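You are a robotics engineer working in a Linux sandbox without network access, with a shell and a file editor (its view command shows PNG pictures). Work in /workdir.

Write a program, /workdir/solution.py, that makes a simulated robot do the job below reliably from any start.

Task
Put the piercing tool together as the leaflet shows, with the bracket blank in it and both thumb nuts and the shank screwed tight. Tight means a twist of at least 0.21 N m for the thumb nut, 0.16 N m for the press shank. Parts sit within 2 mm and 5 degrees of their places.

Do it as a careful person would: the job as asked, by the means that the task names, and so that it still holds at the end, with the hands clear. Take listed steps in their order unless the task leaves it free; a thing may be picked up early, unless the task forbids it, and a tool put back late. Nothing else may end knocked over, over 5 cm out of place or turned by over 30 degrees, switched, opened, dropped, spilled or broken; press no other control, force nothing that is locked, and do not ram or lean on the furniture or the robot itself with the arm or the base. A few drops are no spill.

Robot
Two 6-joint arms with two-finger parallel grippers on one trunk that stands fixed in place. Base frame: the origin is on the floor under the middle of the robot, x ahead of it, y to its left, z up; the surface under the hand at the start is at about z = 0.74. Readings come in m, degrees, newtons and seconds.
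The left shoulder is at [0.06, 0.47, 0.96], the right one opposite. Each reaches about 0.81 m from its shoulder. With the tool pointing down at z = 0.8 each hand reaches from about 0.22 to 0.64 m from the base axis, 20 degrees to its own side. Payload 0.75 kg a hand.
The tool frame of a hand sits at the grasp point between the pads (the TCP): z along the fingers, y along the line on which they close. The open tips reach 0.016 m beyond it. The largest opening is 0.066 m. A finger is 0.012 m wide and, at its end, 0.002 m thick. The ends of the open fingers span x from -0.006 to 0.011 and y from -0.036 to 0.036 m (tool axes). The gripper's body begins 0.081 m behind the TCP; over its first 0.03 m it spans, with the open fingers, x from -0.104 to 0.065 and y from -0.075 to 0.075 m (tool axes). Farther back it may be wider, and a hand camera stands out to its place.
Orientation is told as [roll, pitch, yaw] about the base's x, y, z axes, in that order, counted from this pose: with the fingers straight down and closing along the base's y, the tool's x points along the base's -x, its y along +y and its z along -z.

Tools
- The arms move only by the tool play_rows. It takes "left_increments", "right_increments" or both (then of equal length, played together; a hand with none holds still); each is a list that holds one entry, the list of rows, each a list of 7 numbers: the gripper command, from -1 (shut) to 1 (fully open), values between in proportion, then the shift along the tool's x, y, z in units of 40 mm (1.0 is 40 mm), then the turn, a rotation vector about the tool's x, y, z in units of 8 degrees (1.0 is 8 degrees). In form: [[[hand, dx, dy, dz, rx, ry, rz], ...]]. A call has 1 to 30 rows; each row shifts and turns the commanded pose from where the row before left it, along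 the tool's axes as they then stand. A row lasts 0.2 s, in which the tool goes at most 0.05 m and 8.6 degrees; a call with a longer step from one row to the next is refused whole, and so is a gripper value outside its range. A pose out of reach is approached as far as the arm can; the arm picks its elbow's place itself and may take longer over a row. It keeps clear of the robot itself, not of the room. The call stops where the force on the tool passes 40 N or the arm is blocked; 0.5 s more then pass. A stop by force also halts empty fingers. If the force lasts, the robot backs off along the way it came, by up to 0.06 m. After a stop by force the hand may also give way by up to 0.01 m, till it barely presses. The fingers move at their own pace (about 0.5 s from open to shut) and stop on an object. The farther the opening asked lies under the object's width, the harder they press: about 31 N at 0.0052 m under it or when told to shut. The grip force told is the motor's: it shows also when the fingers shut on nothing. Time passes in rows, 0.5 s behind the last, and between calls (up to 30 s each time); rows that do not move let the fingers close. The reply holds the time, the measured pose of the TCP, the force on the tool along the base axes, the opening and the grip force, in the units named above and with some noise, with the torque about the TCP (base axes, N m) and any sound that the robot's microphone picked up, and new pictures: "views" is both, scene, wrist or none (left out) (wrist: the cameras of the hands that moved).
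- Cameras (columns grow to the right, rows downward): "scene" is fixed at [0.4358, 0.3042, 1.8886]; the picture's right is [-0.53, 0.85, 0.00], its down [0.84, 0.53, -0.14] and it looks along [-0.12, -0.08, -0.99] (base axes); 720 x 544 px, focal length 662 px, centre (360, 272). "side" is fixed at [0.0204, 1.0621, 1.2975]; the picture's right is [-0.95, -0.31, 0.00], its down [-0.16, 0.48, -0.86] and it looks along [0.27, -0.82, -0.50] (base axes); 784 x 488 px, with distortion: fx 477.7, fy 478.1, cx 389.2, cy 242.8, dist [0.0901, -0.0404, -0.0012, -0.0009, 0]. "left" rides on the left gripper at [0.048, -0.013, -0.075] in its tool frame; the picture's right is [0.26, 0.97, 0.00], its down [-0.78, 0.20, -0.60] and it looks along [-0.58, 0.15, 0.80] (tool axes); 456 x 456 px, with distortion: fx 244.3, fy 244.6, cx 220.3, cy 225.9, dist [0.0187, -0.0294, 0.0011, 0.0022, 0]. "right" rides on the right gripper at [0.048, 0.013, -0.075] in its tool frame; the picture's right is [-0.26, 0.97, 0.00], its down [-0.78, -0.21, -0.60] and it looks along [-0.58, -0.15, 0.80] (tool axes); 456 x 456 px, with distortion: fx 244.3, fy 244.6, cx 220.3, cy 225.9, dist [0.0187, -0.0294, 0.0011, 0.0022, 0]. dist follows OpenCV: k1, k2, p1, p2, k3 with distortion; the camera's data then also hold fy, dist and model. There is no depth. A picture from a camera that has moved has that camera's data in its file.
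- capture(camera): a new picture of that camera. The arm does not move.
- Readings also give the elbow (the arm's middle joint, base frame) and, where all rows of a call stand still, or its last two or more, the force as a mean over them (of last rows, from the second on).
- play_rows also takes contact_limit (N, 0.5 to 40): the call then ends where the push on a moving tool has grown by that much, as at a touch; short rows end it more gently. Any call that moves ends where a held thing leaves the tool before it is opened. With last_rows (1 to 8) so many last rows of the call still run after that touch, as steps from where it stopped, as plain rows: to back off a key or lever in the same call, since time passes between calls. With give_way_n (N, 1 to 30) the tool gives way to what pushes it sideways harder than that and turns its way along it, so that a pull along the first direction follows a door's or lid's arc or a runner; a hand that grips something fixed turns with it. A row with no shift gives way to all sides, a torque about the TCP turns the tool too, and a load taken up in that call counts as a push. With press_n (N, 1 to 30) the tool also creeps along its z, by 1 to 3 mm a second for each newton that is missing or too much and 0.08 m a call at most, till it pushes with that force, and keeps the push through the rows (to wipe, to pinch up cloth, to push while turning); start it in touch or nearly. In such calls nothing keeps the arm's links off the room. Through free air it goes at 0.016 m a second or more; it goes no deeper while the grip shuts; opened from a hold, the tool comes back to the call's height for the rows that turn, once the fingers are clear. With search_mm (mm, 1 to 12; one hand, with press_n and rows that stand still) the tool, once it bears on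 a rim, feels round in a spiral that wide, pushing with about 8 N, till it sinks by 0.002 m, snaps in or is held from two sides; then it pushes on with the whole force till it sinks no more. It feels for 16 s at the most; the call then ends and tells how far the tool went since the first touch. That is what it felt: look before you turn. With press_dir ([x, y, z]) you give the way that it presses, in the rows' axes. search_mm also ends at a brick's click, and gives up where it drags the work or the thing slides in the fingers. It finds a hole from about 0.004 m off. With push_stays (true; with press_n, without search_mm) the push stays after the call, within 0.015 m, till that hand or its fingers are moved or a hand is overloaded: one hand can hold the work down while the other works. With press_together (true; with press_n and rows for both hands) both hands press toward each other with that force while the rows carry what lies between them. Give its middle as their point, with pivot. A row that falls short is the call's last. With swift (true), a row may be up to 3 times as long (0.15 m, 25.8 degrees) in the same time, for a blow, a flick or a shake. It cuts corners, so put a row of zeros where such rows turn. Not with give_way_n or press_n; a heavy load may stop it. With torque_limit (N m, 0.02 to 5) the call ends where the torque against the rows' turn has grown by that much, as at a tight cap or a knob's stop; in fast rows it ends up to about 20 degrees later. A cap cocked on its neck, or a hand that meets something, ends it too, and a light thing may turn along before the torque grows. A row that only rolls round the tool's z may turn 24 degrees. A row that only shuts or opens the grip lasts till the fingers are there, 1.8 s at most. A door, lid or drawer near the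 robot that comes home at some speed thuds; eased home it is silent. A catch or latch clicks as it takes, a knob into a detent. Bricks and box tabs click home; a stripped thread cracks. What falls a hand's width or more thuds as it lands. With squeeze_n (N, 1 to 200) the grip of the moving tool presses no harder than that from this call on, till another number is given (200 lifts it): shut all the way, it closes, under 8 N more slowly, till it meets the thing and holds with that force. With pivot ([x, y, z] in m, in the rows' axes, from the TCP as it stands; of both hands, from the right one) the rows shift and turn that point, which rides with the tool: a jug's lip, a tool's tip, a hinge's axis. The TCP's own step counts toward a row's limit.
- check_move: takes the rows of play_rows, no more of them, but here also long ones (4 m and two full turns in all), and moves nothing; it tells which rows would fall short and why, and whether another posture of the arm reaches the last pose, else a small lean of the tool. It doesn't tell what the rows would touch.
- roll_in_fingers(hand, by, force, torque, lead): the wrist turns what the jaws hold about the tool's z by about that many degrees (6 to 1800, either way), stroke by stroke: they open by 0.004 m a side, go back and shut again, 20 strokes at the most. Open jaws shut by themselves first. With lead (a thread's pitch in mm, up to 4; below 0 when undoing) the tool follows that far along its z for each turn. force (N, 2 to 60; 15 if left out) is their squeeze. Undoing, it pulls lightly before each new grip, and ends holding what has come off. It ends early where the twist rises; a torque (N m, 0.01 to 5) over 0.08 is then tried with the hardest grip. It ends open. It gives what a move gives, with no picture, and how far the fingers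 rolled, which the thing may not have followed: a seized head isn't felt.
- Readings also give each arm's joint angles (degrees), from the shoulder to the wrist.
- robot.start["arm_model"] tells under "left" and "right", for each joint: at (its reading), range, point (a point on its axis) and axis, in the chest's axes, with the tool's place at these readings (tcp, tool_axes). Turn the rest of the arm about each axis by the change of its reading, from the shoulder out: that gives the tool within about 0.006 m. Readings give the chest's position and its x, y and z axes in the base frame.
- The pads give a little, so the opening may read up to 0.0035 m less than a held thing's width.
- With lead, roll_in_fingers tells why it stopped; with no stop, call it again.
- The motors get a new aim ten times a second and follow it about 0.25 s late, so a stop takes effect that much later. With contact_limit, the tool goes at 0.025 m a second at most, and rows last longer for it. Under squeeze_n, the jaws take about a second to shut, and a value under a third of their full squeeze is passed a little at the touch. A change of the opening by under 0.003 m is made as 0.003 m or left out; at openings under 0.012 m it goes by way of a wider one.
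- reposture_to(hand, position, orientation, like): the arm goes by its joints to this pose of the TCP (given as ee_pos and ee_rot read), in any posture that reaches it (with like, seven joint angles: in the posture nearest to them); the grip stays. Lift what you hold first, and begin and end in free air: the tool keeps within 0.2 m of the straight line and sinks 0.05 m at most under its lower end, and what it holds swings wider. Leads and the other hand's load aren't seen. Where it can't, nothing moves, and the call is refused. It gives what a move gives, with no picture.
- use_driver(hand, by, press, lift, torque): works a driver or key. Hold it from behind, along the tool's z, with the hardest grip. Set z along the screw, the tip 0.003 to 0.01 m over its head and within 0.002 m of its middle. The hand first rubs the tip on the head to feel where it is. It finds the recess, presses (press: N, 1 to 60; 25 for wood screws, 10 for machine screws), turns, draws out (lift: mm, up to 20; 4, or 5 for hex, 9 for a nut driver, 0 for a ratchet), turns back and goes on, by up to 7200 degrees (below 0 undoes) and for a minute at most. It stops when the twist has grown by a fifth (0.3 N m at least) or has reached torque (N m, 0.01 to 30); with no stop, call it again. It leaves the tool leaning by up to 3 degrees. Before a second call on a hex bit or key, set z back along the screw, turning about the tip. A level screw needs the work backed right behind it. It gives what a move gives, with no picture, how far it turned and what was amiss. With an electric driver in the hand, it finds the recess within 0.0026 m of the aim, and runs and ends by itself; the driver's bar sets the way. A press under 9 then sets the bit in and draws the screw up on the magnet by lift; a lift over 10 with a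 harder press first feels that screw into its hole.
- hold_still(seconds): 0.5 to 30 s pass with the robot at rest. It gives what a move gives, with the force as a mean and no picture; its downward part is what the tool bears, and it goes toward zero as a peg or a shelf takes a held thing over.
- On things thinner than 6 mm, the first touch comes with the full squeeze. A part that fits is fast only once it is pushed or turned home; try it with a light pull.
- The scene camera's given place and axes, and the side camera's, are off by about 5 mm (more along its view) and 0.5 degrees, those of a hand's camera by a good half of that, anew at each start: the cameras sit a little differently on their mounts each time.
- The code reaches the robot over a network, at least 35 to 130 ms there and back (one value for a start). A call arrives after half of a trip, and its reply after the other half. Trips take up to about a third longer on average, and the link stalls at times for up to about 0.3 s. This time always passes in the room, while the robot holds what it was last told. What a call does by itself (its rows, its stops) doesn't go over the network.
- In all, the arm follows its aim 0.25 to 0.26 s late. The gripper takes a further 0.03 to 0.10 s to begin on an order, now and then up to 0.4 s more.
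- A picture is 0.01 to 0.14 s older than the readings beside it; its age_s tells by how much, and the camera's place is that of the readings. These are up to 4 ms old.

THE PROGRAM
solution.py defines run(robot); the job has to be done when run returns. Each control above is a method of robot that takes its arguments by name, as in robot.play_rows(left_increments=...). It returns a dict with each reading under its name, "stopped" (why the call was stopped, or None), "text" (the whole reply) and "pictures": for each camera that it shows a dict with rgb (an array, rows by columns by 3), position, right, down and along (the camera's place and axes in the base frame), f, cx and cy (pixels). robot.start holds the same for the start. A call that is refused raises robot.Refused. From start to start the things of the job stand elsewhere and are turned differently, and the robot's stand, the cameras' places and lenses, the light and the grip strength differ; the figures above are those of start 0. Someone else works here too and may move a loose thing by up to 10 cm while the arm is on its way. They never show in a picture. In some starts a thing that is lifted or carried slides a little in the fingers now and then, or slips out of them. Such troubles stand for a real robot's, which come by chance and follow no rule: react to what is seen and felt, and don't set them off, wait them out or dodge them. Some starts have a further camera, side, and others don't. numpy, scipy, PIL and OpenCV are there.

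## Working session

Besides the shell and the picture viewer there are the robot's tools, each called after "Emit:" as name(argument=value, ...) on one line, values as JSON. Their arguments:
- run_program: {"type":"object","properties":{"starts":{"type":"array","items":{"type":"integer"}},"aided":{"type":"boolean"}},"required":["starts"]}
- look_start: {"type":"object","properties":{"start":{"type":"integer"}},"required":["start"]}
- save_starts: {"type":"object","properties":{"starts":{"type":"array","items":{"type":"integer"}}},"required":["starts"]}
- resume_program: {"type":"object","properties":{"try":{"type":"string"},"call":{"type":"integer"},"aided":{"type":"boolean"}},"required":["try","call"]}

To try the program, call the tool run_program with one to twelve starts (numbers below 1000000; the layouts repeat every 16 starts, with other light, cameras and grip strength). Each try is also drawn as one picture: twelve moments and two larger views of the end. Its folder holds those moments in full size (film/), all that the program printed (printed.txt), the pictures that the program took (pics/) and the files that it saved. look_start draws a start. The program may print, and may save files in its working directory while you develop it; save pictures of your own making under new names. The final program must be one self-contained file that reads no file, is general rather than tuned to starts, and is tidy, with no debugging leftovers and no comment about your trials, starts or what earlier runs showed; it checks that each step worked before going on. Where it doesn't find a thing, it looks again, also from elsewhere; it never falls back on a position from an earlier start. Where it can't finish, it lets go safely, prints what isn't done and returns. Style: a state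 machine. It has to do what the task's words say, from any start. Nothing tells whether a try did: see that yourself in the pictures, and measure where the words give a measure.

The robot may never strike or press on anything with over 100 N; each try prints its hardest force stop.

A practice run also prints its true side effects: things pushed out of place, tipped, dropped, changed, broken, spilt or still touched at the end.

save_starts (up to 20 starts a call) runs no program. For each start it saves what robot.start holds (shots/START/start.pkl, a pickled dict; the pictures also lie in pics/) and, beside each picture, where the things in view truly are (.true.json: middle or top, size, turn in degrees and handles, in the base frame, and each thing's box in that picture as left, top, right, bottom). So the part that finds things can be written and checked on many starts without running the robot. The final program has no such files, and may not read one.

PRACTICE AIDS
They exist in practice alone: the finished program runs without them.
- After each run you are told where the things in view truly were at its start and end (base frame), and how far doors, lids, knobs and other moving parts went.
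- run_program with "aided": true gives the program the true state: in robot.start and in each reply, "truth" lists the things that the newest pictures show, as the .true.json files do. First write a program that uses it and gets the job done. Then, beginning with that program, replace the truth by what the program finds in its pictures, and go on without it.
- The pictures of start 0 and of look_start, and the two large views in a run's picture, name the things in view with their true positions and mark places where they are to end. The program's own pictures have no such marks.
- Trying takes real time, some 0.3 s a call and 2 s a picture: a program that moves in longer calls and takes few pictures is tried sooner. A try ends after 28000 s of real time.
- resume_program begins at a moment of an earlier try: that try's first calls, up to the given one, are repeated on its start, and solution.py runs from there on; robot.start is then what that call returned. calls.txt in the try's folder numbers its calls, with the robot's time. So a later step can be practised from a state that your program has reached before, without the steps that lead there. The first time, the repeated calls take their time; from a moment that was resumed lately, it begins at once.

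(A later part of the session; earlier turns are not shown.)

View /workdir/v/a.png

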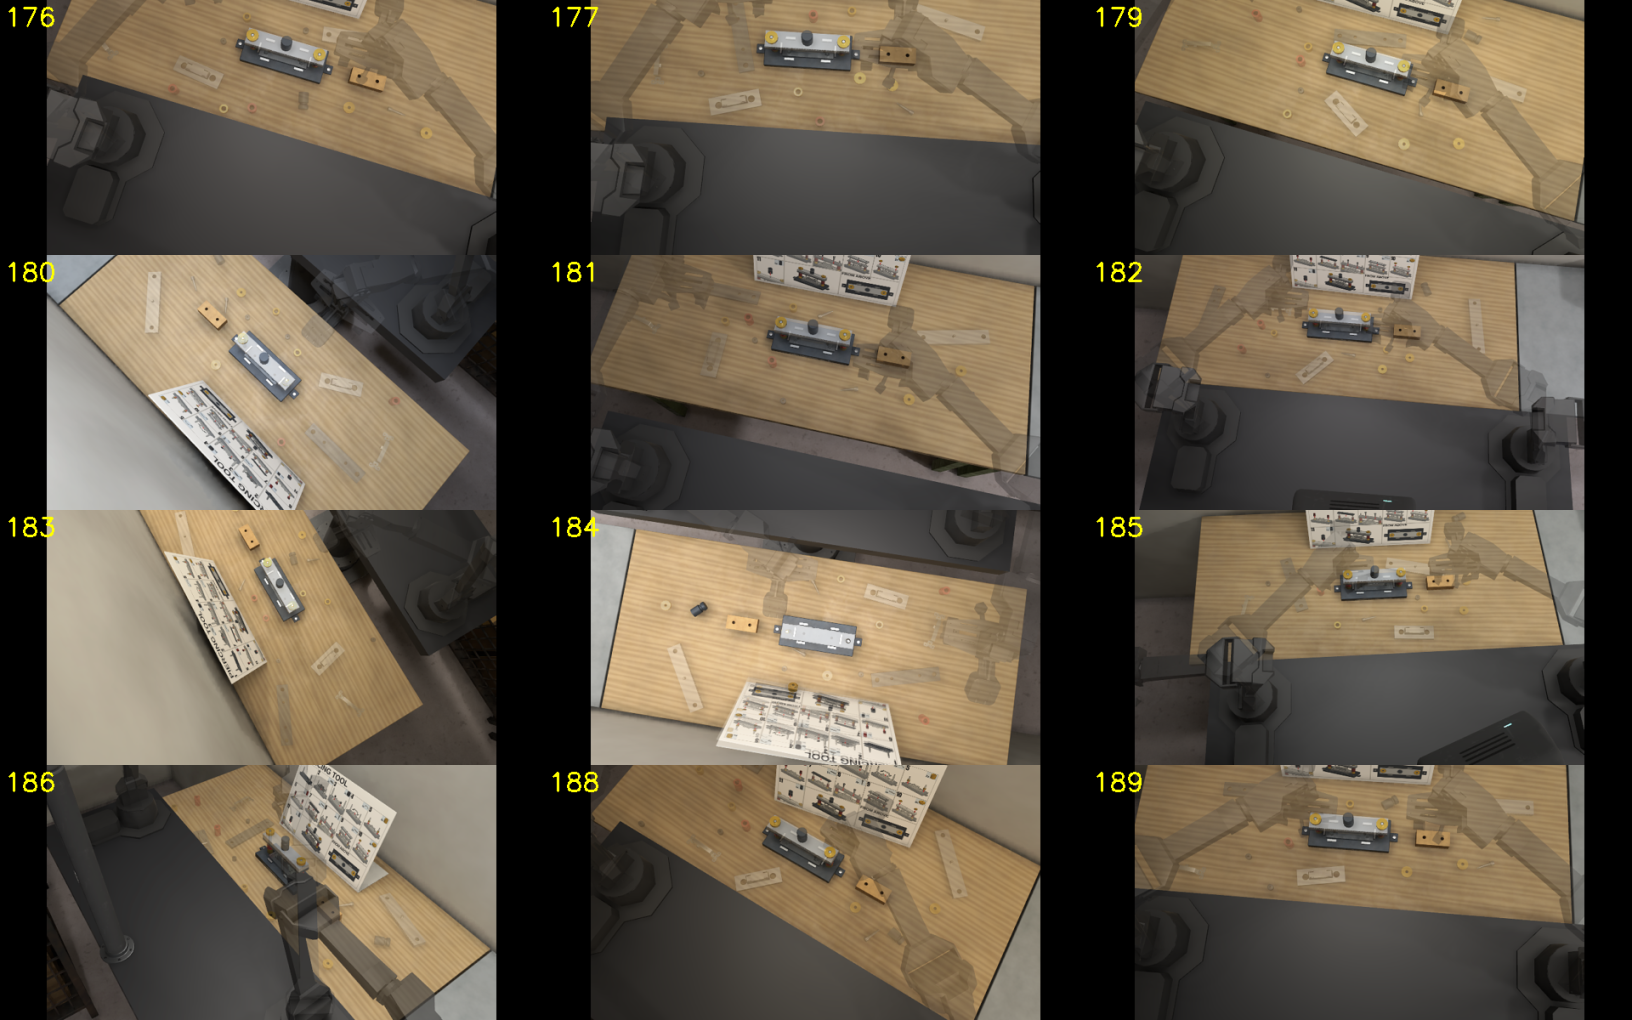

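```bash
cd /workdir && cat src/s65_plan.py src/s27_kinds.py
```

```text
# ------------------------------------------------------------------ planning how a part gets to its seat

LOOK_RISE, HOVER = 45 * MM, 8 * MM
COST_OF_A_STOP, STEEPEST, SKEW = 4.0, 56 * DEG, 14 * DEG
PALM = np.array([(-8, -3, 6, 11), (-72.3, -75.3, -75.3, -72.3)]) * MM  # x and z of the tool, as far as a post gets in between the fingers


def spins(kind, upright):
    """The turns about its own axis that leave a part as it is, and its y axis level."""
    angles = np.arange(0, 360, 15) if kind.round and upright else [0] if kind.period > np.pi else [0, 180]
    return np.array([pose(rot_z(angle * DEG)) for angle in angles])


def skewed(tools, point, angle):
    """The tool poses, turned about the vertical through that point of theirs."""
    turned = pose(rot_z(angle)) @ tools
    turned[..., :3, 3] += (tools - turned)[..., :3, :] @ [*point, 1]
    return turned


def posture_costs(side, tools, rise, payload=0.0):
    """What it costs the arm to be at the tool poses and to rise from there."""
    q = joints_for(side, tools)
    cost = strain(q) + strain(joints_for(side, raised(tools, rise)))
    cost += 3 * np.clip(shoulder_load(q, payload) - LIFTING_LIMIT + 0.7, 0, None) ** 2
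    slant = np.arccos(np.clip(-tools[..., 2, 2], -1, 1))
    cost += (slant / (32 * DEG)) ** 2 + (np.maximum(slant - STEEPEST, 0) / (1.5 * DEG)) ** 2
    return np.where(slant > STEEPEST + 8 * DEG, np.inf, cost)


def holding_costs(side, tools, rise, payload, obstacles, opening, least=0.5 * MM):
    cost = posture_costs(side, tools, rise, payload)
    possible = np.isfinite(cost)
    if possible.any():
        cost[possible] += obstacles.crowding(side, opening, tools[possible], least)
    return cost


def aiming_costs(side, tools):
    """An arm that is stretched out is unsteady, and a camera that looks flat misjudges how far away things are."""
    bend = joints_for(side, tools)[..., 2] - ELBOW_STRAIGHT
    steepness = np.maximum(-tools[..., 2, :3] @ [-0.5, 0, 0.87], 0.3)
    return 0.25 / np.sin(np.clip(bend, 5 * DEG, 90 * DEG)) ** 2 + 0.5 * (1 / steepness ** 2 - 1)


def free_to_turn(side, tools, q, obstacles, opening, least_bend=32 * DEG, most_load=LIFTING_LIMIT):
    """Whether the open hand may pass through each of a round of tool poses, with the joints q, as it turns a screw."""
    points = hand_points(side, opening)[0]
    free = np.minimum(q - LOWEST_JOINTS, HIGHEST_JOINTS - q).min(-1) > 3 * DEG
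    free &= (np.abs(q - np.roll(q, 1, -2)).max(-1) < np.pi) & (q[..., 2] > least_bend) & (shoulder_load(q, 0) < most_load)
    if free.any():
        free[free] = obstacles.gaps(carry_all(tools[free], points[points[:, 2] < 0]), 12 * MM).min(1) > 6 * MM
    return free


def held_off(seat, step, tools):
    """By how much the palm on the post beside a bush's seat keeps the hand over these poses."""
    if step.kind is not BUSH:
        return 0.0
    post = carry(seat @ inverse(step.place), np.array([np.sign(step.place[0, 3]) * POST_X, 0, POST_TOP]) * MM)
    x, _, z = np.einsum("...ji,...j->i...", tools[..., :3, :3], post - tools[..., :3, 3])
    return np.maximum(np.interp(x, *PALM) - z, 0) / np.cos(tilt_of(tools))


class Leg:
    """One carry: the hand takes the part, turned by spin, at a grasp of the grip; to its seat, or to a stop (rest, place) on the table."""

    def __init__(self, thing, hand, spin, skew, grip, grasp, stop, cost):
        self.thing, self.hand, self.spin, self.skew, self.grip, self.grasp = thing, hand, spin, skew, grip, grasp
        self.stop, self.cost = stop, cost
        self.origin = thing.rest, thing.place

    @property
    def tool(self):
        """The tool's pose on the part where that lies."""
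        return skewed(self.thing.pose @ self.spin @ self.grasp, self.grip.pad, self.skew)

    @property
    def pivoted(self):
        """Whether the part has turned so far in the fingers that it needs a new grip."""
        return length(between(self.thing.local @ self.grasp, np.eye(4))[3:]) > 12 * DEG

    @property
    def hold(self):
        """The tool's pose on the part when that rests on the table, which lays a pivoted part flat again."""
        return self.grasp if self.pivoted else inverse(self.thing.local)


class Planner:
    """Finds the cheapest way of a loose part to a step's seat, if need be with stops on the table for a new grip.

    The earlier steps are those that are still to be done before this one. A hold is a hand with one grasp.
    """

    def __init__(self, bench, thing, step, failures=(), earlier=()):
        self.bench, self.thing, self.step, self.kind, self.failures = bench, thing, step, thing.kind, failures
        self.obstacles = bench.obstacles(thing)
        self.later_obstacles = bench.obstacles(thing, earlier) if earlier else self.obstacles

    def table_costs(self, side, tools, grip, obstacles=None):
        return holding_costs(side, tools, LOOK_RISE, self.kind.weight, obstacles or self.obstacles, grip.to_take)

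    def _spins(self, rest):
        return spins(self.kind, rest.period == 0)

    def _for_each_hold(self, costs_of, grips=None):
        return np.concatenate([costs_of(side, grip) for side in SIDES for grip in grips or self.kind.grips])

    def seat_costs(self, side, grip, grasps, least_gap=1 * MM):
        """For each grasp and each turn of the part on its seat."""
        step = self.step
        tools = raised(self.bench.seat_of(step) @ spins(self.kind, True) @ grasps[:, None], step.drop)
        rise = step.entry + HOVER - step.drop
        cost = holding_costs(side, tools, rise, self.kind.weight, self.later_obstacles, grip.to_let_go, least_gap)
        entering, possible = raised(tools, step.entry - step.drop), np.isfinite(cost)
        cost += aiming_costs(side, entering)
        if self.kind is BUSH and possible.any():  # a post stands between the shut fingers
            cost[possible] += self.later_obstacles.crowding(side, grip.width, entering[possible], least_gap)
        along_base = tools[..., :3, 0] @ self.bench.first(BASE).pose[:3, 0]
        if self.kind is BUSH:  # the camera belongs over the die's block, which only the fingers' steeper flank clears
            cost[along_base * step.seat[0, 3] > 0] = np.inf
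            short = held_off(self.bench.seat_of(step), step, tools)
            cost += np.where(short < 3.2 * MM, (short / MM) ** 2, np.inf) + (tilt_of(tools) / (12 * DEG)) ** 2
        elif self.kind.round:  # looking along the base, the camera cannot tell how far along it the hand is
            cost += 1.5 * along_base ** 2
        if step.torque:
            q = joints_for(side, tools)
            free = free_to_turn(side, raised(tools, 3.5 * MM - step.drop), q, self.later_obstacles, grip.to_take)
            ahead, behind = (np.cumprod([np.roll(free, way * k, 1) for k in range(1, 9)], 0).sum(0) for way in (1, -1))
            cost += 12 / (1 + ahead) + 60 / (2 + ahead + behind) - 4.6  # short strokes are slow; a short first one may miss the thread
            cost += 4 * (tilt_of(tools) > 1 * DEG) + (q[..., 5] + np.pi) / (2 * np.pi)
        return cost + (tilt_of(tools) / (32 * DEG)) ** 2

    def _ways_to_take(self, grips):
        """The part's spins as it lies, each also with the hand askew: shutting fingers set a little right, pressing ones need not."""
        most = 0 if not self.thing.rest.period or self.kind.weight >= 2 else 4 if isinstance(grips[0], Press) else 1
        return [(spin, k * SKEW) for k in sorted(range(most, -most - 1, -1), key=abs) for spin in self._spins(self.thing.rest)]

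    def _taking_costs(self, obstacles, grips=None):
        """For each hold and each way to take the part."""
        def costs_of(side, grip):
            tools = np.stack([skewed(self.thing.pose @ spin @ grip.tools, grip.pad, skew) for spin, skew in ways], 1)
            costs = self.table_costs(side, tools, grip, obstacles) + 3 * (grip is not self.kind.grip)
            costs += [4 * abs(skew) / SKEW for _, skew in ways]
            for failed in self.failures:
                alike = np.einsum("...ij,ij->...", tools[..., :3, :3], failed[:3, :3]) > 1 + 2 * np.cos(20 * DEG)
                costs += 1.5 * (alike & (np.linalg.norm(tools[..., :3, 3] - failed[:3, 3], axis=-1) < 40 * MM))
            return costs

        ways = self._ways_to_take(grips or self.kind.grips)
        return self._for_each_hold(costs_of, grips)

    def _stops(self):
        """The rests and places where the part has room on bare table, and what each costs."""
        clear = cv2.erode((self.bench.top & ~self.bench.unseen).astype(np.uint8), disc(24 * MM)) > 0
        strange = cv2.morphologyEx(self.bench.strange.astype(np.uint8), cv2.MORPH_OPEN, disc(4 * MM))
        clear &= cv2.dilate(strange, disc(14 * MM)) == 0
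        spots = [(x, y) for x in np.arange(0.215, 0.56, 0.022) for y in np.arange(-0.2, 0.46, 0.022)]
        stops, costs = [], []
        for rest in [rest for rest in self.kind.rests if np.isfinite(rest.toll)]:
            places = [(x, y, yaw) for x, y in spots for yaw in np.arange(0, rest.period + 1e-9, rest.period / 12 or 1)[:12]]
            points = carry_all(np.array([rest.at(*place) for place in places]), part_points(self.kind.shape)[::2])
            cells = np.round((points[..., :2] - MAP_CORNER) / CELL).astype(int)
            on_table = np.nonzero(clear[cells[..., 0], cells[..., 1]].all(1))[0]
            gaps = self.obstacles.gaps(points[on_table]).min(1) if len(on_table) else []
            for k, gap in zip(on_table, gaps):
                if gap > 6 * MM:
                    stops.append((rest, places[k]))
                    failed = sum(length(tool[:2, 3] - places[k][:2]) < 50 * MM for tool in self.failures)
                    by_trunk = max(0.0, 0.29 - places[k][0]) / 0.04
                    way = length(self.thing.middle[:2] - places[k][:2]) / 0.3
                    costs.append(COST_OF_A_STOP + rest.toll + 1.5 * (1 - gap / FAR_ENOUGH) ** 2 + by_trunk + failed + way)
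        return stops, np.array(costs)

    def _holds_at(self, stops, costs_of):
        """What each hold costs at each of the stops, which have one rest."""
        poses = np.array([rest.at(*place) for rest, place in stops])[:, None] @ self._spins(stops[0][0])
        return self._for_each_hold(lambda side, grip: costs_of(side, poses @ grip.tools[:, None, None], grip).min(2)).T

    def _by_way_of_stops(self, taking, seating, at_once):
        """The costs of finishing from each hold, and the first stop on the best way; None where that goes at once to the seat."""
        stops, stop_costs = self._stops()
        if not stops:
            return at_once, None
        groups = [[stop for stop in stops if stop[0] is rest] for rest in self.kind.rests]
        holds = np.vstack([self._holds_at(group, lambda side, tools, _: posture_costs(side, tools, LOOK_RISE, self.kind.weight))
                           for group in groups if group])
        checked = set()
        while True:
            finishing, choices = seating, []
            for straight in (seating, at_once):
                leaving = holds + finishing
                through = holds + (leaving.min(1) + stop_costs)[:, None]
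                choices.append((np.where(through.min(0) < straight, through.argmin(0), -1), leaving))
                finishing = np.minimum(straight, through.min(0))
            hold, way = (taking + finishing).argmin(), []
            for first_stops, leaving in reversed(choices):
                if first_stops[hold] < 0:
                    break
                way.append(first_stops[hold])
                hold = leaving[way[-1]].argmin()
            if checked.issuperset(way) or np.isinf((taking + finishing).min()):
                return finishing, stops[way[0]] if way else None
            for k in set(way) - checked:
                holds[k] = self._holds_at([stops[k]], functools.partial(self.table_costs, obstacles=self.later_obstacles))[0]
                checked.add(k)

    def way_out(self, leg):
        """A stop that is cheap to reach for the part in the hand; if there is none, the place where it was taken."""
        stops, costs = self._stops()
        for k, (rest, place) in enumerate(stops):
            costs[k] += posture_costs(leg.hand.side, rest.at(*place) @ self._spins(rest) @ leg.hold, LOOK_RISE, self.kind.weight).min()
        for k in np.argsort(costs)[:200]:
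            if np.isfinite(self.stop_pose(leg, stops[k])[0]):
                return stops[k]
        return leg.origin

    def stop_pose(self, leg, stop):
        """What it costs to set down the held part at a stop, and the part's pose there."""
        rest, place = stop
        poses = rest.at(*place) @ self._spins(rest)
        costs = self.table_costs(leg.hand.side, raised(poses @ leg.hold, 3 * MM), leg.grip)
        return costs.min(), poses[costs.argmin()]

    def _cheapest_leg(self, by_way, finishing, stop, grips):
        costs = by_way.min(1) + finishing
        best = costs.argmin()
        if np.isinf(costs[best]):
            return None
        hand, grip, grasp = [(hand, grip, grasp) for hand in self.bench.hands for grip in grips for grasp in grip.tools][best]
        return Leg(self.thing, hand, *self._ways_to_take(grips)[by_way[best].argmin()], grip, grasp, stop, costs[best])

    def _first_leg(self, by_way, early):
        seating = self._for_each_hold(lambda side, grip: self.seat_costs(side, grip, grip.tools).min(1) if grip.fits
                                      else np.full(len(grip.tools), np.inf))
        taking, finishing, stop = by_way.min(1), seating + (np.inf if early else 0), None
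        if (taking + finishing).min() > taking.min() + seating.min() + COST_OF_A_STOP:
            finishing, stop = self._by_way_of_stops(taking, seating, finishing)
        return self._cheapest_leg(by_way, finishing, stop, self.kind.grips)

    def first_leg(self):
        """The first carry of the cheapest way, else a hold by which to slide the part to a better place; None if there is neither."""
        leg = self._first_leg(self._taking_costs(self.obstacles), False)
        if leg is None:
            grips = [self.kind.ends or Press(self.kind.shape, self.thing.rest)]
            return self._cheapest_leg(self._taking_costs(self.obstacles, grips), 100.0, None, grips)
        return leg

    def early_leg(self):
        """A carry to a stop now, if the earlier steps would bar the way to the part where it lies; else None."""
        later = self._taking_costs(self.later_obstacles)
        if later.min() < 2.5:
            return None
        now = self._taking_costs(self.obstacles)
        if later.min() <= now.min() + 1.5:
            return None
        early, late = self._first_leg(now, True), self._first_leg(later, False)
        return early if early and (late is None or early.cost < late.cost - 1) else None


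class Rest:
    """A way of resting on the table: the thing's pose there, and the turn after which it looks the same.

    The odds weigh it when things are sought; the toll is what it costs to set the thing down that way.
    """

    def __init__(self, period, R=None, shift=(0, 0, 0), odds=1.0, toll=0.0):
        self.period, self.odds, self.toll = period * DEG, odds, toll
        self.pose = pose(R, np.array(shift) * MM)

    def at(self, x, y, yaw):
        return pose(rot_z(yaw), (x, y, TABLE)) @ self.pose

    def place_of(self, T):
        spot = T @ inverse(self.pose)
        return spot[0, 3], spot[1, 3], np.arctan2(spot[1, 0], spot[0, 0])


def lying(height, radius, period=180, odds=0.8, toll=3):
    return Rest(period, rot_y(90 * DEG), (-height / 2, 0, radius), odds, toll)


WIDEST, PAD_MIDDLE, PAD_HALF_WIDTH, TIPS = 66 * MM, 3.25 * MM, 5.15 * MM, 16.5 * MM
SLIGHT_LEANS = [0] + [way * lean for lean in (3, 6, 10, 15, 20, 26, 32, 38, 44) for way in (1, -1)]
ALL_LEANS = SLIGHT_LEANS + [way * lean for lean in (50, 56, 70, 80, 90, 100, 110) for way in (1, -1)]
SIDE_ON_LEANS = [lean for lean in ALL_LEANS if not -40 < lean < 60]  # the hand's camera sees a slender part from the side


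class Grip:
    """How a part is held (mm): across y of one of the frames, so deep past the middle, the fingers nowhere below lowest.

    A grip that fits may take the part right to its seat.
    """

    def __init__(self, width, middle, depth, lowest, on_axis=False, leans=SLIGHT_LEANS, frames=(np.eye(4),), fits=True):
        self.width, self.fits = width * MM, fits
        self.to_take, self.to_let_go = np.minimum(np.array([width + 9, max(width + 5, 23)]) * MM, WIDEST)
        self.pad = np.array([1.2 * MM if on_axis else PAD_MIDDLE, 0, TIPS - depth * MM])
        self.tools = np.array([frame @ self._tool(lean * DEG, middle * MM, lowest * MM) for frame in frames for lean in leans])

    def _tool(self, lean, middle, lowest):
        """The tool's pose when it leans so far about the line on which the fingers close."""
        R = rot_y(lean) @ TOOL_DOWN
        T = pose(R, middle * UP - R @ self.pad)
        tips = carry(T, [(PAD_MIDDLE + side * PAD_HALF_WIDTH, 0, TIPS) for side in (1, -1)])
        return raised(T, max(0.0, lowest - tips[:, 2].min()))


def frames_at(xs, yaws=(0,), rest=Rest(0)):
    """Frames for a grip: so far along x and so turned on the table, with the part at that rest."""
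    return [inverse(rest.pose) @ pose(rot_z(yaw * DEG), (x * MM, 0, 0)) for x in xs for yaw in yaws]


class Press(Grip):
    """Nearly shut fingers on the top of a resting part, astride it where it lies on its round side."""

    def __init__(self, shape, rest):
        corners = carry(rest.pose, shape.corners)
        top, radius = corners[:, 2].max(), (abs(rest.pose[2, 2]) < 0.2) * np.ptp(corners[:, 2]) / 2 / MM
        axis = (*corners[corners[:, 2] > top - 1 * MM, :2].mean(0), top - radius * MM)
        frames = [inverse(rest.pose) @ pose(rot_z(yaw * DEG) @ rot_x(roll * DEG), axis)
                  for yaw in ((0, 180) if rest.period else (0,)) for roll in (0, 20, -20)]
        super().__init__(1.1 * radius, radius, 0, radius, leans=(0, 20, -20, 35, -35), frames=frames, fits=False)
        self.to_take = self.to_let_go = self.width


class Kind:
    """A kind of thing; least_share of its outline has to be seen, and its shape is right to within rough (mm).

    Its other grip is for awkward places; by its ends it can be drawn nearer.
    """

    def __init__(self, name, shape, colour, rests, grip=None, other_grip=None, ends=None, weight=0.0, least_share=0.5, rough=0.15):
        self.name, self.shape, self.colour, self.rests = name, shape, colour, rests
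        self.grip, self.grips, self.ends = grip, [grip, other_grip] if other_grip else [grip], ends
        self.weight, self.least_share = weight, least_share
        self.roughness = spread_of(rough, min(2.0, 0.5 * rough * MM / shape.radius / DEG))
        self.period = rests[0].period
        self.round = self.period == 0


def tube(name, colour, height, radius, bore, grip, **options):
    """A kind that stands or lies; lying, it can also be taken by its end faces."""
    rest = lying(height, radius)
    by_faces = Grip(height, radius, radius - 3.5, 1.5, leans=(0, 15, -15, 32, -32, 44, -44), frames=frames_at((0,), (-90, 90), rest), fits=False)
    return Kind(name, tube_shape(height, radius, bore), colour, [Rest(0), rest], grip, by_faces, **options)


LEAFLET = Kind("leaflet", leaflet_shape(), "steel", [Rest(360)], rough=5)
BASE = Kind("base", base_shape(), "steel", [Rest(180)], rough=0.2)
BLOCK = Kind("wooden block", Shape(2).box(-45, 45, -20, 20, 0, 28).circle(24, 0, 28, 4.25).circle(-24, 0, 28, 4.25),
             "orange", [Rest(180)], least_share=0.4, rough=0.6)
DIE_PLATE = Kind("die plate", die_plate_shape(), "steel", [Rest(180)], Grip(18, 22, 7, 14.5),
                 Grip(62.6, 26, 4, 19, leans=ALL_LEANS, frames=frames_at((0,), (-90, 90))), ends=Grip(43.6, 6.5, 4, 2, frames=frames_at((-52, 52))),
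                 weight=7, rough=0.25)
BUSH = tube("die bush", "steel", 14, 7.88, 2.5, Grip(16, 10.5, 2.5, 7.7, leans=ALL_LEANS))
BLANK = Kind("bracket blank", blank_shape(), "steel", [Rest(360)], Grip(11.5, 20, 3.6, 16.3, frames=frames_at((-5,), (0, 180))),
             least_share=0.42, rough=0.2)
SPACER = tube("brass spacer", "brass", 20, 11, 6.5, Grip(22, 15, 4, 10, leans=ALL_LEANS))
SPRING = tube("die spring", "red", 38, 11.5, 6.5, Grip(23, 28, 7, 18, leans=ALL_LEANS), least_share=0.45, rough=0.3)
PUNCH_PLATE = Kind("punch plate", plate_shape(19.85, 9.85, [(POST_X, 6.75), (PUNCH_X, 4.45)]), "steel", [Rest(180)],
                   Grip(40, 5.5, 4, 1.5), ends=Grip(40, 5.5, 4, 1.5, frames=frames_at((-88, -45, 45, 88))), weight=6.2, rough=0.25)
PUNCH_LYING, SHANK_LYING = Rest(360, rot_y(84 * DEG), (-24, 0, 3)), lying(44, 13.2, 360, odds=1, toll=0)
NUT_ON_RIM, NUT_UPTURNED = lying(14.6, 14.6, 360, toll=6), Rest(0, rot_y(180 * DEG), (0, 0, 14.6), odds=0, toll=np.inf)
PUNCH = Kind("piercing punch", punch_shape(), "steel", [Rest(0, odds=0, toll=np.inf), PUNCH_LYING], Grip(14, 43, 3, 37, leans=SIDE_ON_LEANS),
             Grip(48, 4.5, 4, 0.6, frames=frames_at((0,), (-90, 90), PUNCH_LYING), fits=False), least_share=0.33, rough=0.3)
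TOP_PLATE = Kind("top plate", plate_shape(19.75, 15, [(POST_X, 6.65)]).cone(15, 4, 25, 4, rims=(False, True)), "steel", [Rest(180)],
                 Grip(40, 8, 6, 2), Grip(8, 20.5, 4, 16, leans=(-44, -32, -15, 15, 32, 44), frames=frames_at((0,), range(0, 180, 30)), fits=False),
                 weight=3.5, rough=0.25)
NUT = Kind("thumb nut", nut_shape(), "brass", [Rest(0), NUT_ON_RIM, NUT_UPTURNED], Grip(29.4, 9.5, 6, 3.5, on_axis=True),
           Grip(29.4, 5, 4.5, 0.8, leans=(-50, -44, -38, 38, 44, 50), frames=frames_at((0,), (0,), NUT_UPTURNED), fits=False), least_share=0.45)
SHANK = Kind("press shank", shank_shape(), "steel", [Rest(0, odds=0.8), SHANK_LYING], Grip(26, 20, 8, 8, on_axis=True, leans=ALL_LEANS),
             Grip(44, 13, 6, 2, frames=frames_at((0,), (-90, 90), SHANK_LYING), fits=False), weight=1.6)
KINDS = [LEAFLET, BASE, BLOCK, DIE_PLATE, BUSH, BLANK, SPACER, SPRING, PUNCH_PLATE, PUNCH, TOP_PLATE, NUT, SHANK]
TWINS = {PUNCH_PLATE: TOP_PLATE, TOP_PLATE: PUNCH_PLATE}
HOST_PLACES = {host: pose(p=z * MM * UP) for host, z in ((BASE, 0), (DIE_PLATE, 18), (PUNCH_PLATE, 76.4), (TOP_PLATE, 86))}


class Step:
    """A part's seat on a host that is there already (mm).

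    Its guide takes it entry over the seat; from drop over the seat it is let go, or screwed down to the torque.
    It comes down so far outside the seat, where something stands close by on the inside.
    """

    def __init__(self, kind, host, x, z, entry, drop=0.0, torque=None, outside=0.0):
        self.kind, self.host, self.torque = kind, host, torque
        self.seat = pose(p=np.array([x, 0, z]) * MM)
        self.place = HOST_PLACES[host] @ self.seat
        self.entry, self.drop, self.outside = entry * MM, drop * MM, np.sign(x) * outside * MM
        self.name = kind.name + ("" if x == 0 else " on the right" if x > 0 else " on the left")


def pair(kind, host, x, z, **options):
    return [Step(kind, host, end * x, z, **options) for end in (1, -1)]


STEPS = [Step(DIE_PLATE, BASE, 0, 18, entry=6.75),
         *pair(BUSH, DIE_PLATE, PUNCH_X, 0, entry=12.2, drop=6.5, outside=5),
         Step(BLANK, DIE_PLATE, 0, 14, entry=19.15, drop=4.2),
         *pair(SPACER, BASE, POST_X, 18, entry=97.7),
         *pair(SPRING, BASE, POST_X, 38, entry=77.7),
         Step(PUNCH_PLATE, BASE, 0, 76.4, entry=39.3),
         *pair(PUNCH, PUNCH_PLATE, PUNCH_X, -28, entry=38, drop=2.5),
         Step(TOP_PLATE, BASE, 0, 86, entry=29.7),
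         *pair(NUT, BASE, POST_X, 101, entry=14.7, drop=8, torque=0.21),
         Step(SHANK, TOP_PLATE, 0, 15, entry=10.3, drop=7, torque=0.16)]
```

```bash
cd /workdir && cat src/s62_fallen.py src/s55_clear.py src/s70_moves.py; grep -n "def nut_shape" -A6 src/s25_parts.py; grep -n "def leaflet_shape" -A10 src/s25_parts.py
```

```text
# ------------------------------------------------------------------ finding a part that has fallen or is half hidden

LYING_LEVEL = spread_of(np.array([3, 3, 0.3]), np.array([0.2, 0.2, 5]))
PROPPED_UP = spread_of(np.array([2.5, 2.5, 4]), 4)


def level_attitudes(kind):
    return [rest.at(0, 0, yaw)[:3, :3] for rest in kind.rests for yaw in np.arange(0, rest.period + 1e-9, rest.period / 24 or 1)[:24]]


def other_attitudes(kind):
    """Orientations all round, less those that the kind's symmetry makes alike or in which it cannot be used."""
    ends_alike = kind.rests[-1].period == np.pi
    return [rot_z(heading) @ rot_y(tilt) @ rot_z(yaw - heading)
            for tilt in np.arange(15, 46 if not kind.round else 91 if ends_alike else 166, 15) * DEG
            for heading in np.linspace(0, 2 * np.pi, int(23.5 * np.sin(tilt)) + 1, endpoint=False)
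            for yaw in ([heading] if kind.round else np.linspace(0, kind.period, 24, endpoint=False))]


def come_to_rest(shape, R, eye, spot, obstacles):
    """The pose that a shape so turned reaches as it sinks along the line of sight to a spot; nothing as thin as a post holds it up."""
    sight = (eye - spot) / (eye[2] - TABLE)
    middles = spot + sight * np.arange(-8, 180, 2)[:, None] * MM
    points = middles[:, None] + (part_points(shape) - shape.middle) @ R.T
    gaps = np.minimum(obstacles.gaps(points, 0.0), points[..., 2] - TABLE).min(1)
    sunk = np.nonzero(gaps < -6.5 * MM)[0].max()
    return pose(R, middles[sunk] - gaps[sunk] * sight - R @ shape.middle)


def fallen_poses(bench, view, kind, earlier):
    """Poses, each with its spread, at which a part would explain how the view from above differs from an earlier picture."""
    table, before = (TableView(picture, view.camera.pose, bench.robot_bodies()) for picture in (view.picture, earlier))
    change = table.logs - before.logs
    change = ramp(np.abs(change - np.median(change[table.known], 0)).max(2), 0.12, 0.3) * table.colours[kind.colour] * table.known
    for thing in list(bench.things):
        cells = table.silhouette(thing.kind.shape, thing.pose)
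        if thing in bench.loose() and not thing.examined and change[cells].sum() > 0.5 * cells.sum():
            bench.forget(thing)
        elif thing.kind is kind:
            change *= ~table.silhouette(kind.shape, thing.pose, 4 * MM)
    size, best = table.silhouette(kind.shape, kind.rests[-1].at(0.4, 0, 0)).sum(), (0.6, [])
    ways = ((level_attitudes(kind), Obstacles([]), LYING_LEVEL, 16), (level_attitudes(kind), bench.obstacles(), LYING_LEVEL, 16),
            (other_attitudes(kind), bench.obstacles(), PROPPED_UP, 80))
    for area, spot in patches(cv2.morphologyEx((change > 0.4).astype(np.uint8), cv2.MORPH_CLOSE, disc(4 * MM))):
        if 0.25 * size < area < 4 * size:
            found = []
            for attitudes, obstacles, spread, count in ways:
                rivals = [table.likeness(change, kind.shape, come_to_rest(kind.shape, R, table.eye, spot, obstacles)) for R in attitudes]
                found += [(*rival, spread) for rival in sorted(rivals, key=lambda rival: -rival[0])[:count]]
            found.sort(key=lambda rival: -rival[0])
            best = max(best, (found[0][0], [rival[1:] for rival in found]), key=lambda patch: patch[0])
    return best[1]


def hidden_poses(bench, kind, spot):
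    """Poses on the table, each with its spread, at which some of a round part would show at the spot."""
    obstacles, points, poses = bench.obstacles(), part_points(kind.shape), []
    for rest in kind.rests:
        reach = np.ptp(carry(rest.pose, points)[:, 0]) / 2 - 4 * MM
        for yaw in np.arange(0, rest.period + 1e-9, 15 * DEG)[:24]:
            for along in np.linspace(-reach, reach, int(reach / (4 * MM)) + 1):
                T = rest.at(*(spot + rot_z(yaw) @ [along, 0, 0])[:2], yaw)
                if obstacles.gaps(carry(T, points)).min() > -9 * MM:
                    poses.append((T, LYING_LEVEL))
    return poses


class Guess(Thing):
    """A fallen or hidden part at one of the poses that it may have, with how well the views so far bear that out."""

    def __init__(self, bench, kind, T, spread):
        super().__init__(bench.room, kind, kind.rests[0], (0, 0, 0), 0, 0)
        base = bench.first(BASE)
        local = inverse(base.pose) @ T
        self.put(base, local, carried_spread(lever(-local[:3, :3] @ kind.shape.middle), spread))
        self.attach(bench.room)
        self.odds, self.worth, self.shares = 1.15 if spread is LYING_LEVEL else 1.0, 0.0, []

    def weigh(self, view):
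        outline = view.fit(self)
        if outline:
            self.worth += self.odds * outline.worth
            self.shares.append(outline.share)
            view.accept(self, outline, self.kind.roughness, alone=True)

    @property
    def borne_out(self):
        return len(self.shares) > 1 and np.mean(self.shares) > max(self.kind.least_share, FAIRLY_SEEN)

    def adopt(self, bench):
        """Makes it one of the known things, with a rest of its own."""
        T = self.pose
        ahead = T[:, 2] if self.kind.round else T[:, 0]
        T = inverse(pose(rot_z(np.arctan2(ahead[1], ahead[0])), (*self.middle[:2], TABLE))) @ T
        self.rest, self.examined = Rest(0 if self.kind.round and tilt_of(T) < 10 * DEG else 360, T[:3, :3], T[:3, 3] / MM), True
        bench.things.append(self)
# ------------------------------------------------------------------ keeping clear of things

FAR_ENOUGH = 30 * MM


def lattice(first, second, *counts):
    """Points all through the solid between two rectangles."""
    u, v, w = (grid.reshape(-1, 1) for grid in np.meshgrid(*[np.linspace(0, 1, n) for n in counts]))
    a, b, c, d = first[:, None] * (1 - w) + second[:, None] * w
    return ((a * (1 - u) + b * u) * (1 - v) + (d * (1 - u) + c * u) * v) * MM


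def hand_points(side, opening):
    """Points all over a hand in the tool's frame, and the margin that each has to keep."""
    y, camera = opening / MM / 2, -13 if side == "left" else 13
    fingers, body = [], []
    for s in (1, -1):
        knuckle = rectangle(-20, 18, s * (y + 4.9), s * (y + 25.3), -35)
        fingers.append(lattice(rectangle(-1.9, 8.4, s * y, s * (y + 2.5), 16.5), knuckle, 3, 2, 10))
        body.append(lattice(rectangle(-26, 28, s * (y + 9), s * (y + 28), -48),
                            rectangle(-28, 15, s * (y + 9), s * (y + 32), -75), 4, 2, 3))
    for (x0, x1, y0, y1, z0, z1), counts in (((-37, 30, -75, 75, -81, -81), (7, 11, 1)),
                                             ((38, 65, camera - 10, camera + 10, -68, -90), (3, 3, 2)),
                                             ((-113, -60, -22, 22, -96, -134), (4, 4, 2)),
                                             ((-38, 30, -35, 35, -110, -230), (2, 3, 5))):
        body.append(lattice(rectangle(x0, x1, y0, y1, z0), rectangle(x0, x1, y0, y1, z1), *counts))
    fingers, body = np.vstack(fingers), np.vstack(body)
    return np.vstack([fingers, body]), np.concatenate([np.zeros(len(fingers)), np.full(len(body), 3 * MM)])


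def part_points(shape):
    return np.vstack([shape.corners, shape.points[::4]])


def carry_all(poses, points):
    return (points @ poses[:, :3, :3].transpose(0, 2, 1) + poses[:, None, :3, 3]).astype(np.float32)


def room_by_trunk(side, tools):
    """How far the hand stays from where the robot holds it off its trunk, which it does as if the fingers were open."""
    points = hand_points(side, WIDEST)[0]
    ahead, above = (tools[:, axis, :3] @ points.T + tools[:, axis, 3:] - TRUNK.corners[:, axis].max() for axis in (0, 2))
    return np.hypot(np.maximum(ahead, 0), np.maximum(above, 0)).min(1) - 15 * MM


class Obstacles:
    """Solids, each continued straight down to the table: what is clear of them can be reached from above."""

    def __init__(self, bodies):
        self.groups = []
        for shape, T, margin in bodies:
            solids = []
            for corners, _ in shape.solids:
                tops = carry(T, corners)
                planes = ConvexHull(np.vstack([tops, tops * [1, 1, 0]])).equations
                solids.append((np.unique(planes.round(6), axis=0) - [0, 0, 0, margin]).astype(np.float32))
            corners = carry(T, shape.corners)
            self.groups.append(((corners.min(0) - margin) * [1, 1, 0], corners.max(0) + margin, solids))

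    def gaps(self, points, far=FAR_ENOUGH):
        """The distance of each point from the nearest solid, told up to far."""
        flat = points.reshape(-1, 3)
        gaps, least, most = np.full(len(flat), far, np.float32), flat.min(0) - far, flat.max(0) + far
        x, y, z = np.ascontiguousarray(flat.T)
        for low, high, solids in self.groups:
            if (low < most).all() and (high > least).all():
                near = np.nonzero((z < high[2] + far) & (x > low[0] - far) & (x < high[0] + far)
                                  & (y > low[1] - far) & (y < high[1] + far))[0]
                close = flat[near].T
                gaps[near] = np.min([gaps[near]] + [(planes[:, :3] @ close + planes[:, 3:]).max(0) for planes in solids], 0)
        return gaps.reshape(points.shape[:-1])

    def crowding(self, side, opening, tools, least=0.5 * MM):
        """What it costs to have the hand at each of the poses: infinity where it keeps less than the least gap."""
        points, margins = hand_points(side, opening)
        points = carry_all(tools, points)
        gaps, by_trunk = self.gaps(points, 12 * MM), room_by_trunk(side, tools)
        closeness = np.maximum(1 - (gaps - margins) / (8 * MM), 0) ** 2
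        over_table = (points[..., 2] - TABLE - 2.5 * margins).min(1)
        costs = 2 * closeness.max(1) ** 2 + 0.1 * closeness.sum(1) + 4 * np.maximum(1 - by_trunk / (12 * MM), 0) ** 2
        return np.where((gaps.min(1) < least) | (over_table < 0.3 * MM) | (by_trunk < 0), np.inf, costs)


# ------------------------------------------------------------------ moving a hand

BEARING, LEAST_LAG = 12.0, 1.6 * MM  # more force (N) and more lag than the joints' friction accounts for


class Trouble(Exception):
    """Something did not go as it should."""


class Route:
    """Finds a way for a hand and what it holds through free air: straight up, across and straight down."""
    ROOMY = 22 * MM

    def __init__(self, bench, hand):
        self.hand, self.obstacles = hand, bench.obstacles()
        self.points = hand_points(hand.side, hand.opening)[0]
        if hand.held:
            self.points = np.vstack([self.points, carry(hand.held.local, part_points(hand.held.kind.shape))])

    def gaps(self, tools):
        """How far the hand stays from the known things, and from the height of things that may have been moved."""
        points = carry_all(tools, self.points)
        gaps = np.minimum(self.obstacles.gaps(points), points[..., 2] - TABLE - 20 * MM).min(1)
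        return np.minimum(gaps, room_by_trunk(self.hand.side, tools) + 8 * MM)

    def _column(self, T, extra):
        """The joints from T straight up till there is room, and extra beyond that, as far as the arm reaches."""
        tools = np.array([raised(T, height) for height in np.arange(0, 0.3, 0.01)])
        joints = joints_for(self.hand.side, tools)
        within_reach = np.append(np.isfinite(strain(joints[1:])), False).argmin()
        roomy = np.append(self.gaps(tools) >= self.ROOMY, True).argmax()
        return joints[:min(within_reach, roomy + int(extra / 0.01)) + 1]

    def rise(self):
        """Takes the hand straight up till there is room; returns whether it got there."""
        hand, column = self.hand, self._column(self.hand.pose, 0)
        if len(column) > 1:
            hand.follow([q - hand.joint_errors(q) for q in column[1:]], 10 * MM)
        return miss(hand, tool_at(hand.side, column[-1]))[2] < 14 * MM

    def _across(self, first, last, pull):
        """From first to last by way of postures that are drawn in towards the shoulder by that share."""
        drawn_in = [q + pull * np.array([0, -5 * DEG - q[1], 100 * DEG - q[2], -q[3], 80 * DEG - q[4], 0]) for q in (first, last)]
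        corners = [first, *drawn_in, last]
        return np.vstack([first] + [np.linspace(a, b, int(np.abs(b - a).max() / (2 * DEG)) + 2)[1:] for a, b in zip(corners, corners[1:])])

    def to(self, T):
        """The readings along the best way to the tool pose T."""
        hand, best = self.hand, (np.inf, None)
        utmost = np.clip(joints_for(hand.side, T), LOWEST_JOINTS - 2 * DEG, HIGHEST_JOINTS + 2 * DEG)
        if length(between(tool_at(hand.side, utmost), T)[:3]) > 3 * MM:
            raise Trouble("the " + hand.side + " hand cannot reach there")
        for extra in (0, 0.04, 0.1):
            up, down = self._column(hand.pose, extra), self._column(T, extra)[::-1]
            up[0] = hand.true_joints
            for pull in (0, 0.2, 0.5, 1):
                across = self._across(up[-1], down[0], pull)
                tools = np.array([tool_at(hand.side, q) for q in across])
                gaps, way = self.gaps(tools), np.linalg.norm(np.diff(tools[:, :3, 3], axis=0), axis=1)
                cost = 0.01 * (len(up) + len(down)) + (way + 0.002) @ (1 + 60 * np.clip(1 - gaps[1:] / self.ROOMY, 0, 1) ** 2)
                if cost < best[0] and gaps.min() >= min(11 * MM, gaps[0], gaps[-1]) - 3 * MM:
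                    best = cost, np.vstack([up, across, down])
        if best[1] is None:
            raise Trouble("no free way for the " + hand.side + " hand")
        return np.array([q - hand.joint_errors(q) for q in best[1][1:-1]] + [hand.reading_at(T)])


def travel(bench, hand, T):
    stopped = hand.follow(Route(bench, hand).to(T))
    if stopped:
        raise Trouble(stopped)


def glide(hand, T, pace=15 * MM):
    stopped = hand.follow(hand.line_to(T, hand.business_end), pace)
    if stopped:
        raise Trouble(stopped)


def miss(hand, T):
    """How far the hand's business end is from where it would be with the tool at T."""
    return carry(T, hand.business_end) - carry(hand.pose, hand.business_end)


def settle(hand, T, tolerance, slack=1.5 * MM, tries=5):
    """Goes to T again until the hand is within the tolerance sideways and within the slack of its height, or bears on something."""
    bias = hand.bias
    for _ in range(tries):
        off = miss(hand, T)
        if length(off[:2]) < tolerance and abs(off[2]) < slack and length(between(hand.pose, T)[3:]) < 1.5 * DEG:
            return True
        glide(hand, T)
        if hand.support > BEARING and miss(hand, T)[2] < -1 * MM:
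            hand.bias = bias
            glide(hand, raised(hand.pose, 0.5 * MM))
            break
    return False


def lower(hand, T, stride, push, leeway=np.inf):
    """Goes down to T in strides, unless something holds the hand up with about that push.

    Returns the way left, which is endless if the hand has strayed sideways by more than the leeway.
    """
    bias, lag = hand.bias, max(push * hand.softness(), LEAST_LAG)
    due = left = -miss(hand, T)[2]
    while left > 0.9 * MM and left - due < lag:
        due = max(due - stride, min(due - 1.5 * MM, 0), left - lag - stride / 2)
        glide(hand, raised(T, due), stride / 2.5)
        hand.bias, left = bias, -miss(hand, T)[2]
        if length(miss(hand, T)[:2]) > leeway:
            return np.inf
    return left


def comes_up(hand, pull):
    """Whether the hand rises with what it holds under about that pull."""
    bias, start = hand.bias, hand.pose
    for height in np.arange(2 * MM, pull * hand.softness() + 3.6 * MM, 1.5 * MM):
        glide(hand, raised(start, height))
        hand.bias = bias
        if hand.pose[2, 3] - start[2, 3] > 2.5 * MM:
            return True
    hand.relax()
    return False


def open_wide(bench, hand, T, least):
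    """Sets the fingers as wide apart as there is room for at the tool pose T, and no less than least."""
    obstacles, openings = bench.obstacles(), np.linspace(WIDEST, least, 7)
    gaps = np.array([obstacles.gaps(carry(T, hand_points(hand.side, opening)[0]), 8 * MM).min() for opening in openings])
    opening = openings[(gaps > gaps.max() - 1 * MM).argmax()]
    if abs(opening - hand.opening) > 3 * MM:
        hand.set_opening(opening)


def drag_nearer(bench, hand, limit):
    """Draws the held part along the table, by the freest way, to where its load on the shoulder is within the limit."""
    route, inward, rivals = Route(bench, hand), (SHOULDER[hand.side] - hand.pose[:3, 3]) * [1, 1, 0], []
    for turn in np.arange(-60, 61, 15) * DEG:
        way = rot_z(turn) @ inward / length(inward)
        tools = np.array([shifted(hand.pose, distance * way) for distance in np.arange(0, 0.15, 0.005)])
        count = np.append(shoulder_load(joints_for(hand.side, tools[:-1]), hand.payload) < limit, True).argmax() + 1
        gap = route.obstacles.gaps(carry_all(tools[count // 3:count], route.points)).min()
        rivals.append((min(gap, 12 * MM) - count * 0.2 * MM, tools[count - 1]))
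    hand.payload = 0.5 * hand.held.kind.weight
    glide(hand, max(rivals, key=lambda rival: rival[0])[1], 6 * MM)
    hand.hold(hand.held)


def way_into_the_open(bench, hand, thing):
    """The shift along the table that gives the thing most room, and that it and the hand on it are free to make."""
    obstacles, rivals = bench.obstacles(but=thing), []
    part, fingers = carry(thing.pose, part_points(thing.kind.shape)), carry(hand.pose, hand_points(hand.side, hand.opening)[0])
    for turn in np.arange(0, 360, 20) * DEG:
        way = rot_z(turn) @ [35 * MM, 0, 0]
        tool, shifts = shifted(hand.pose, way)[None], np.linspace(0.2, 1, 5)[:, None, None] * way
        gaps = obstacles.gaps(part + shifts)
        tightest = np.minimum(np.minimum(gaps.min(1), obstacles.gaps(fingers + shifts).min(1)), 3 * MM)
        on_table = bench.top[tuple(np.round((thing.middle + 1.7 * way)[:2] / CELL - MAP_CORNER / CELL).astype(int))]
        room = gaps[-1].mean() + gaps[-1].min() + 2 * tightest.sum() + min(room_by_trunk(hand.side, tool)[0], FAR_ENOUGH)
        room += obstacles.gaps((thing.middle + way + 0.1 * UP)[None], 0.12)[0]
        rivals.append((room + on_table - 2 * MM * min(posture_costs(hand.side, tool, LOOK_RISE)[0], 5), way))
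    return max(rivals, key=lambda rival: rival[0])[1]


def room_to_turn(bench, hand, tool_at_angle, thing):
    """The angles between which the open hand may turn to and fro round the thing without touching anything."""
    tools = np.array([tool_at_angle(angle) for angle in np.arange(-34, 35) * 10 * DEG])
    q = joints_for(hand.side, tools)
    q = q - hand.joint_errors(q[34])
    free = free_to_turn(hand.side, tools, q, bench.obstacles(but=thing), thing.kind.grip.to_take,
                        min(32 * DEG, q[34, 2] - 3 * DEG), max(LIFTING_LIMIT, shoulder_load(q[34], 0) + 0.1))
    return -10 * DEG * np.append(free[33::-1], False).argmin(), 10 * DEG * np.append(free[35:], False).argmin()


def likeliest_hole(misses):
    """Where to aim next, as a shift from the believed seat, when the part has met the rim at those shifts."""
    grid = np.arange(-3, 3.01, 0.25) * MM
    shifts = np.stack(np.meshgrid(grid, grid, [0]), -1).reshape(-1, 3)
    chance = (1 + (shifts ** 2).sum(1) / (1.2 * MM) ** 2) ** -2
    for missed in misses:
        chance *= 1 - 0.7 * np.exp(-((shifts - missed)[:, :2] ** 2).sum(1) / (0.8 * MM) ** 2)
    return shifts[chance.argmax()]


def park(bench, hand, outward=90 * DEG):
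    """Folds the arm and swings it so far out to its own side."""
    R = rot_z(outward if hand.side == "left" else -outward)
    T = pose(R @ TOOL_DOWN, SHOULDER[hand.side] + R @ [0.25, 0, 0.08])
    away = length(miss(hand, T)) > 40 * MM
    if away:
        travel(bench, hand, T)
    if away or not hand.aim_known:
        hand.reset_aim()


def viewpoint(bench, hand, point, distance, shunned, slant):
    """A tool pose, unlike the shunned ones, from which the camera sees the point past the fingers at about that slant."""
    mount = hand.camera.local
    sight = mount[:3, :3] @ [0, -0.37, 0.93]
    tools, costs = [], []
    for yaw in np.arange(0, 360, 15) * DEG:
        for pitch in np.array([-45, -30, -15, 0, 15, 30]) * DEG:
            R = rot_z(yaw) @ rot_y(pitch) @ TOOL_DOWN
            for stretch in (1, 1.25, 1.5):
                tools.append(pose(R, point - R @ (mount[:3, 3] + stretch * distance * sight)))
                costs.append(3 * (stretch - 1) + 2 * (1 + 3 * slant) * (np.arccos(-(R @ sight)[2]) - slant) ** 2)
    tools = np.array(tools)
    costs = costs + posture_costs(hand.side, tools, 10 * MM)
    eyes = tools[:, :3] @ mount[:, 3]
    costs += 5 * np.sum([thing.kind.shape.hides(carry(inverse(thing.pose), eyes), carry(inverse(thing.pose), point), 2 * MM)
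                         for thing in bench.things], 0)
    for other in shunned:
        costs += 4 * np.exp(2 * (np.einsum("nij,ij->n", tools[:, :3, :3], other[:3, :3]) - 3))
    possible = np.nonzero(np.isfinite(costs))[0]
    if len(possible):
        possible = possible[Route(bench, hand).gaps(tools[possible]) > 20 * MM]
    return tools[possible[costs[possible].argmin()]] if len(possible) else None


75:def nut_shape():
76-    return Shape(1.2).cone(0, 7, 4.7, 7, rims=(True, False)).cone(4.7, 14.6, 14.6, 14.6).circle(0, 0, 0, 4.15).circle(0, 0, 14.6, 4.15)
77-
78-
79-def shank_shape():
80-    shape = Shape(1.5).cone(0, 13.2, 26, 13.2).cone(26, 10.1, 34, 10.1, rims=(False, False))
81-    return shape.cone(34, 13.2, 42.4, 13.2, rims=(True, False)).cone(42.4, 13.2, 44, 11.6, rims=(False, True))
84:def leaflet_shape():
85-    board = np.array([(-211, -72, 1), (211, -72, 1), (211, 32, 286), (-211, 32, 286)], float)
86-    return Shape(8).loop(board).solid(np.vstack([board, board + [0, 4, 0]])).solid(
87-        [(x, y, z) for x in (-211, 211) for y, z in ((-66, 0), (72, 0), (3, 190))])
88-
89-
90-def finger_shape(opening):
91-    """Both fingers in the tool's frame."""
92-    shape = Shape(2)
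93-    for side in (1, -1):
94-        y = opening / MM / 2
```

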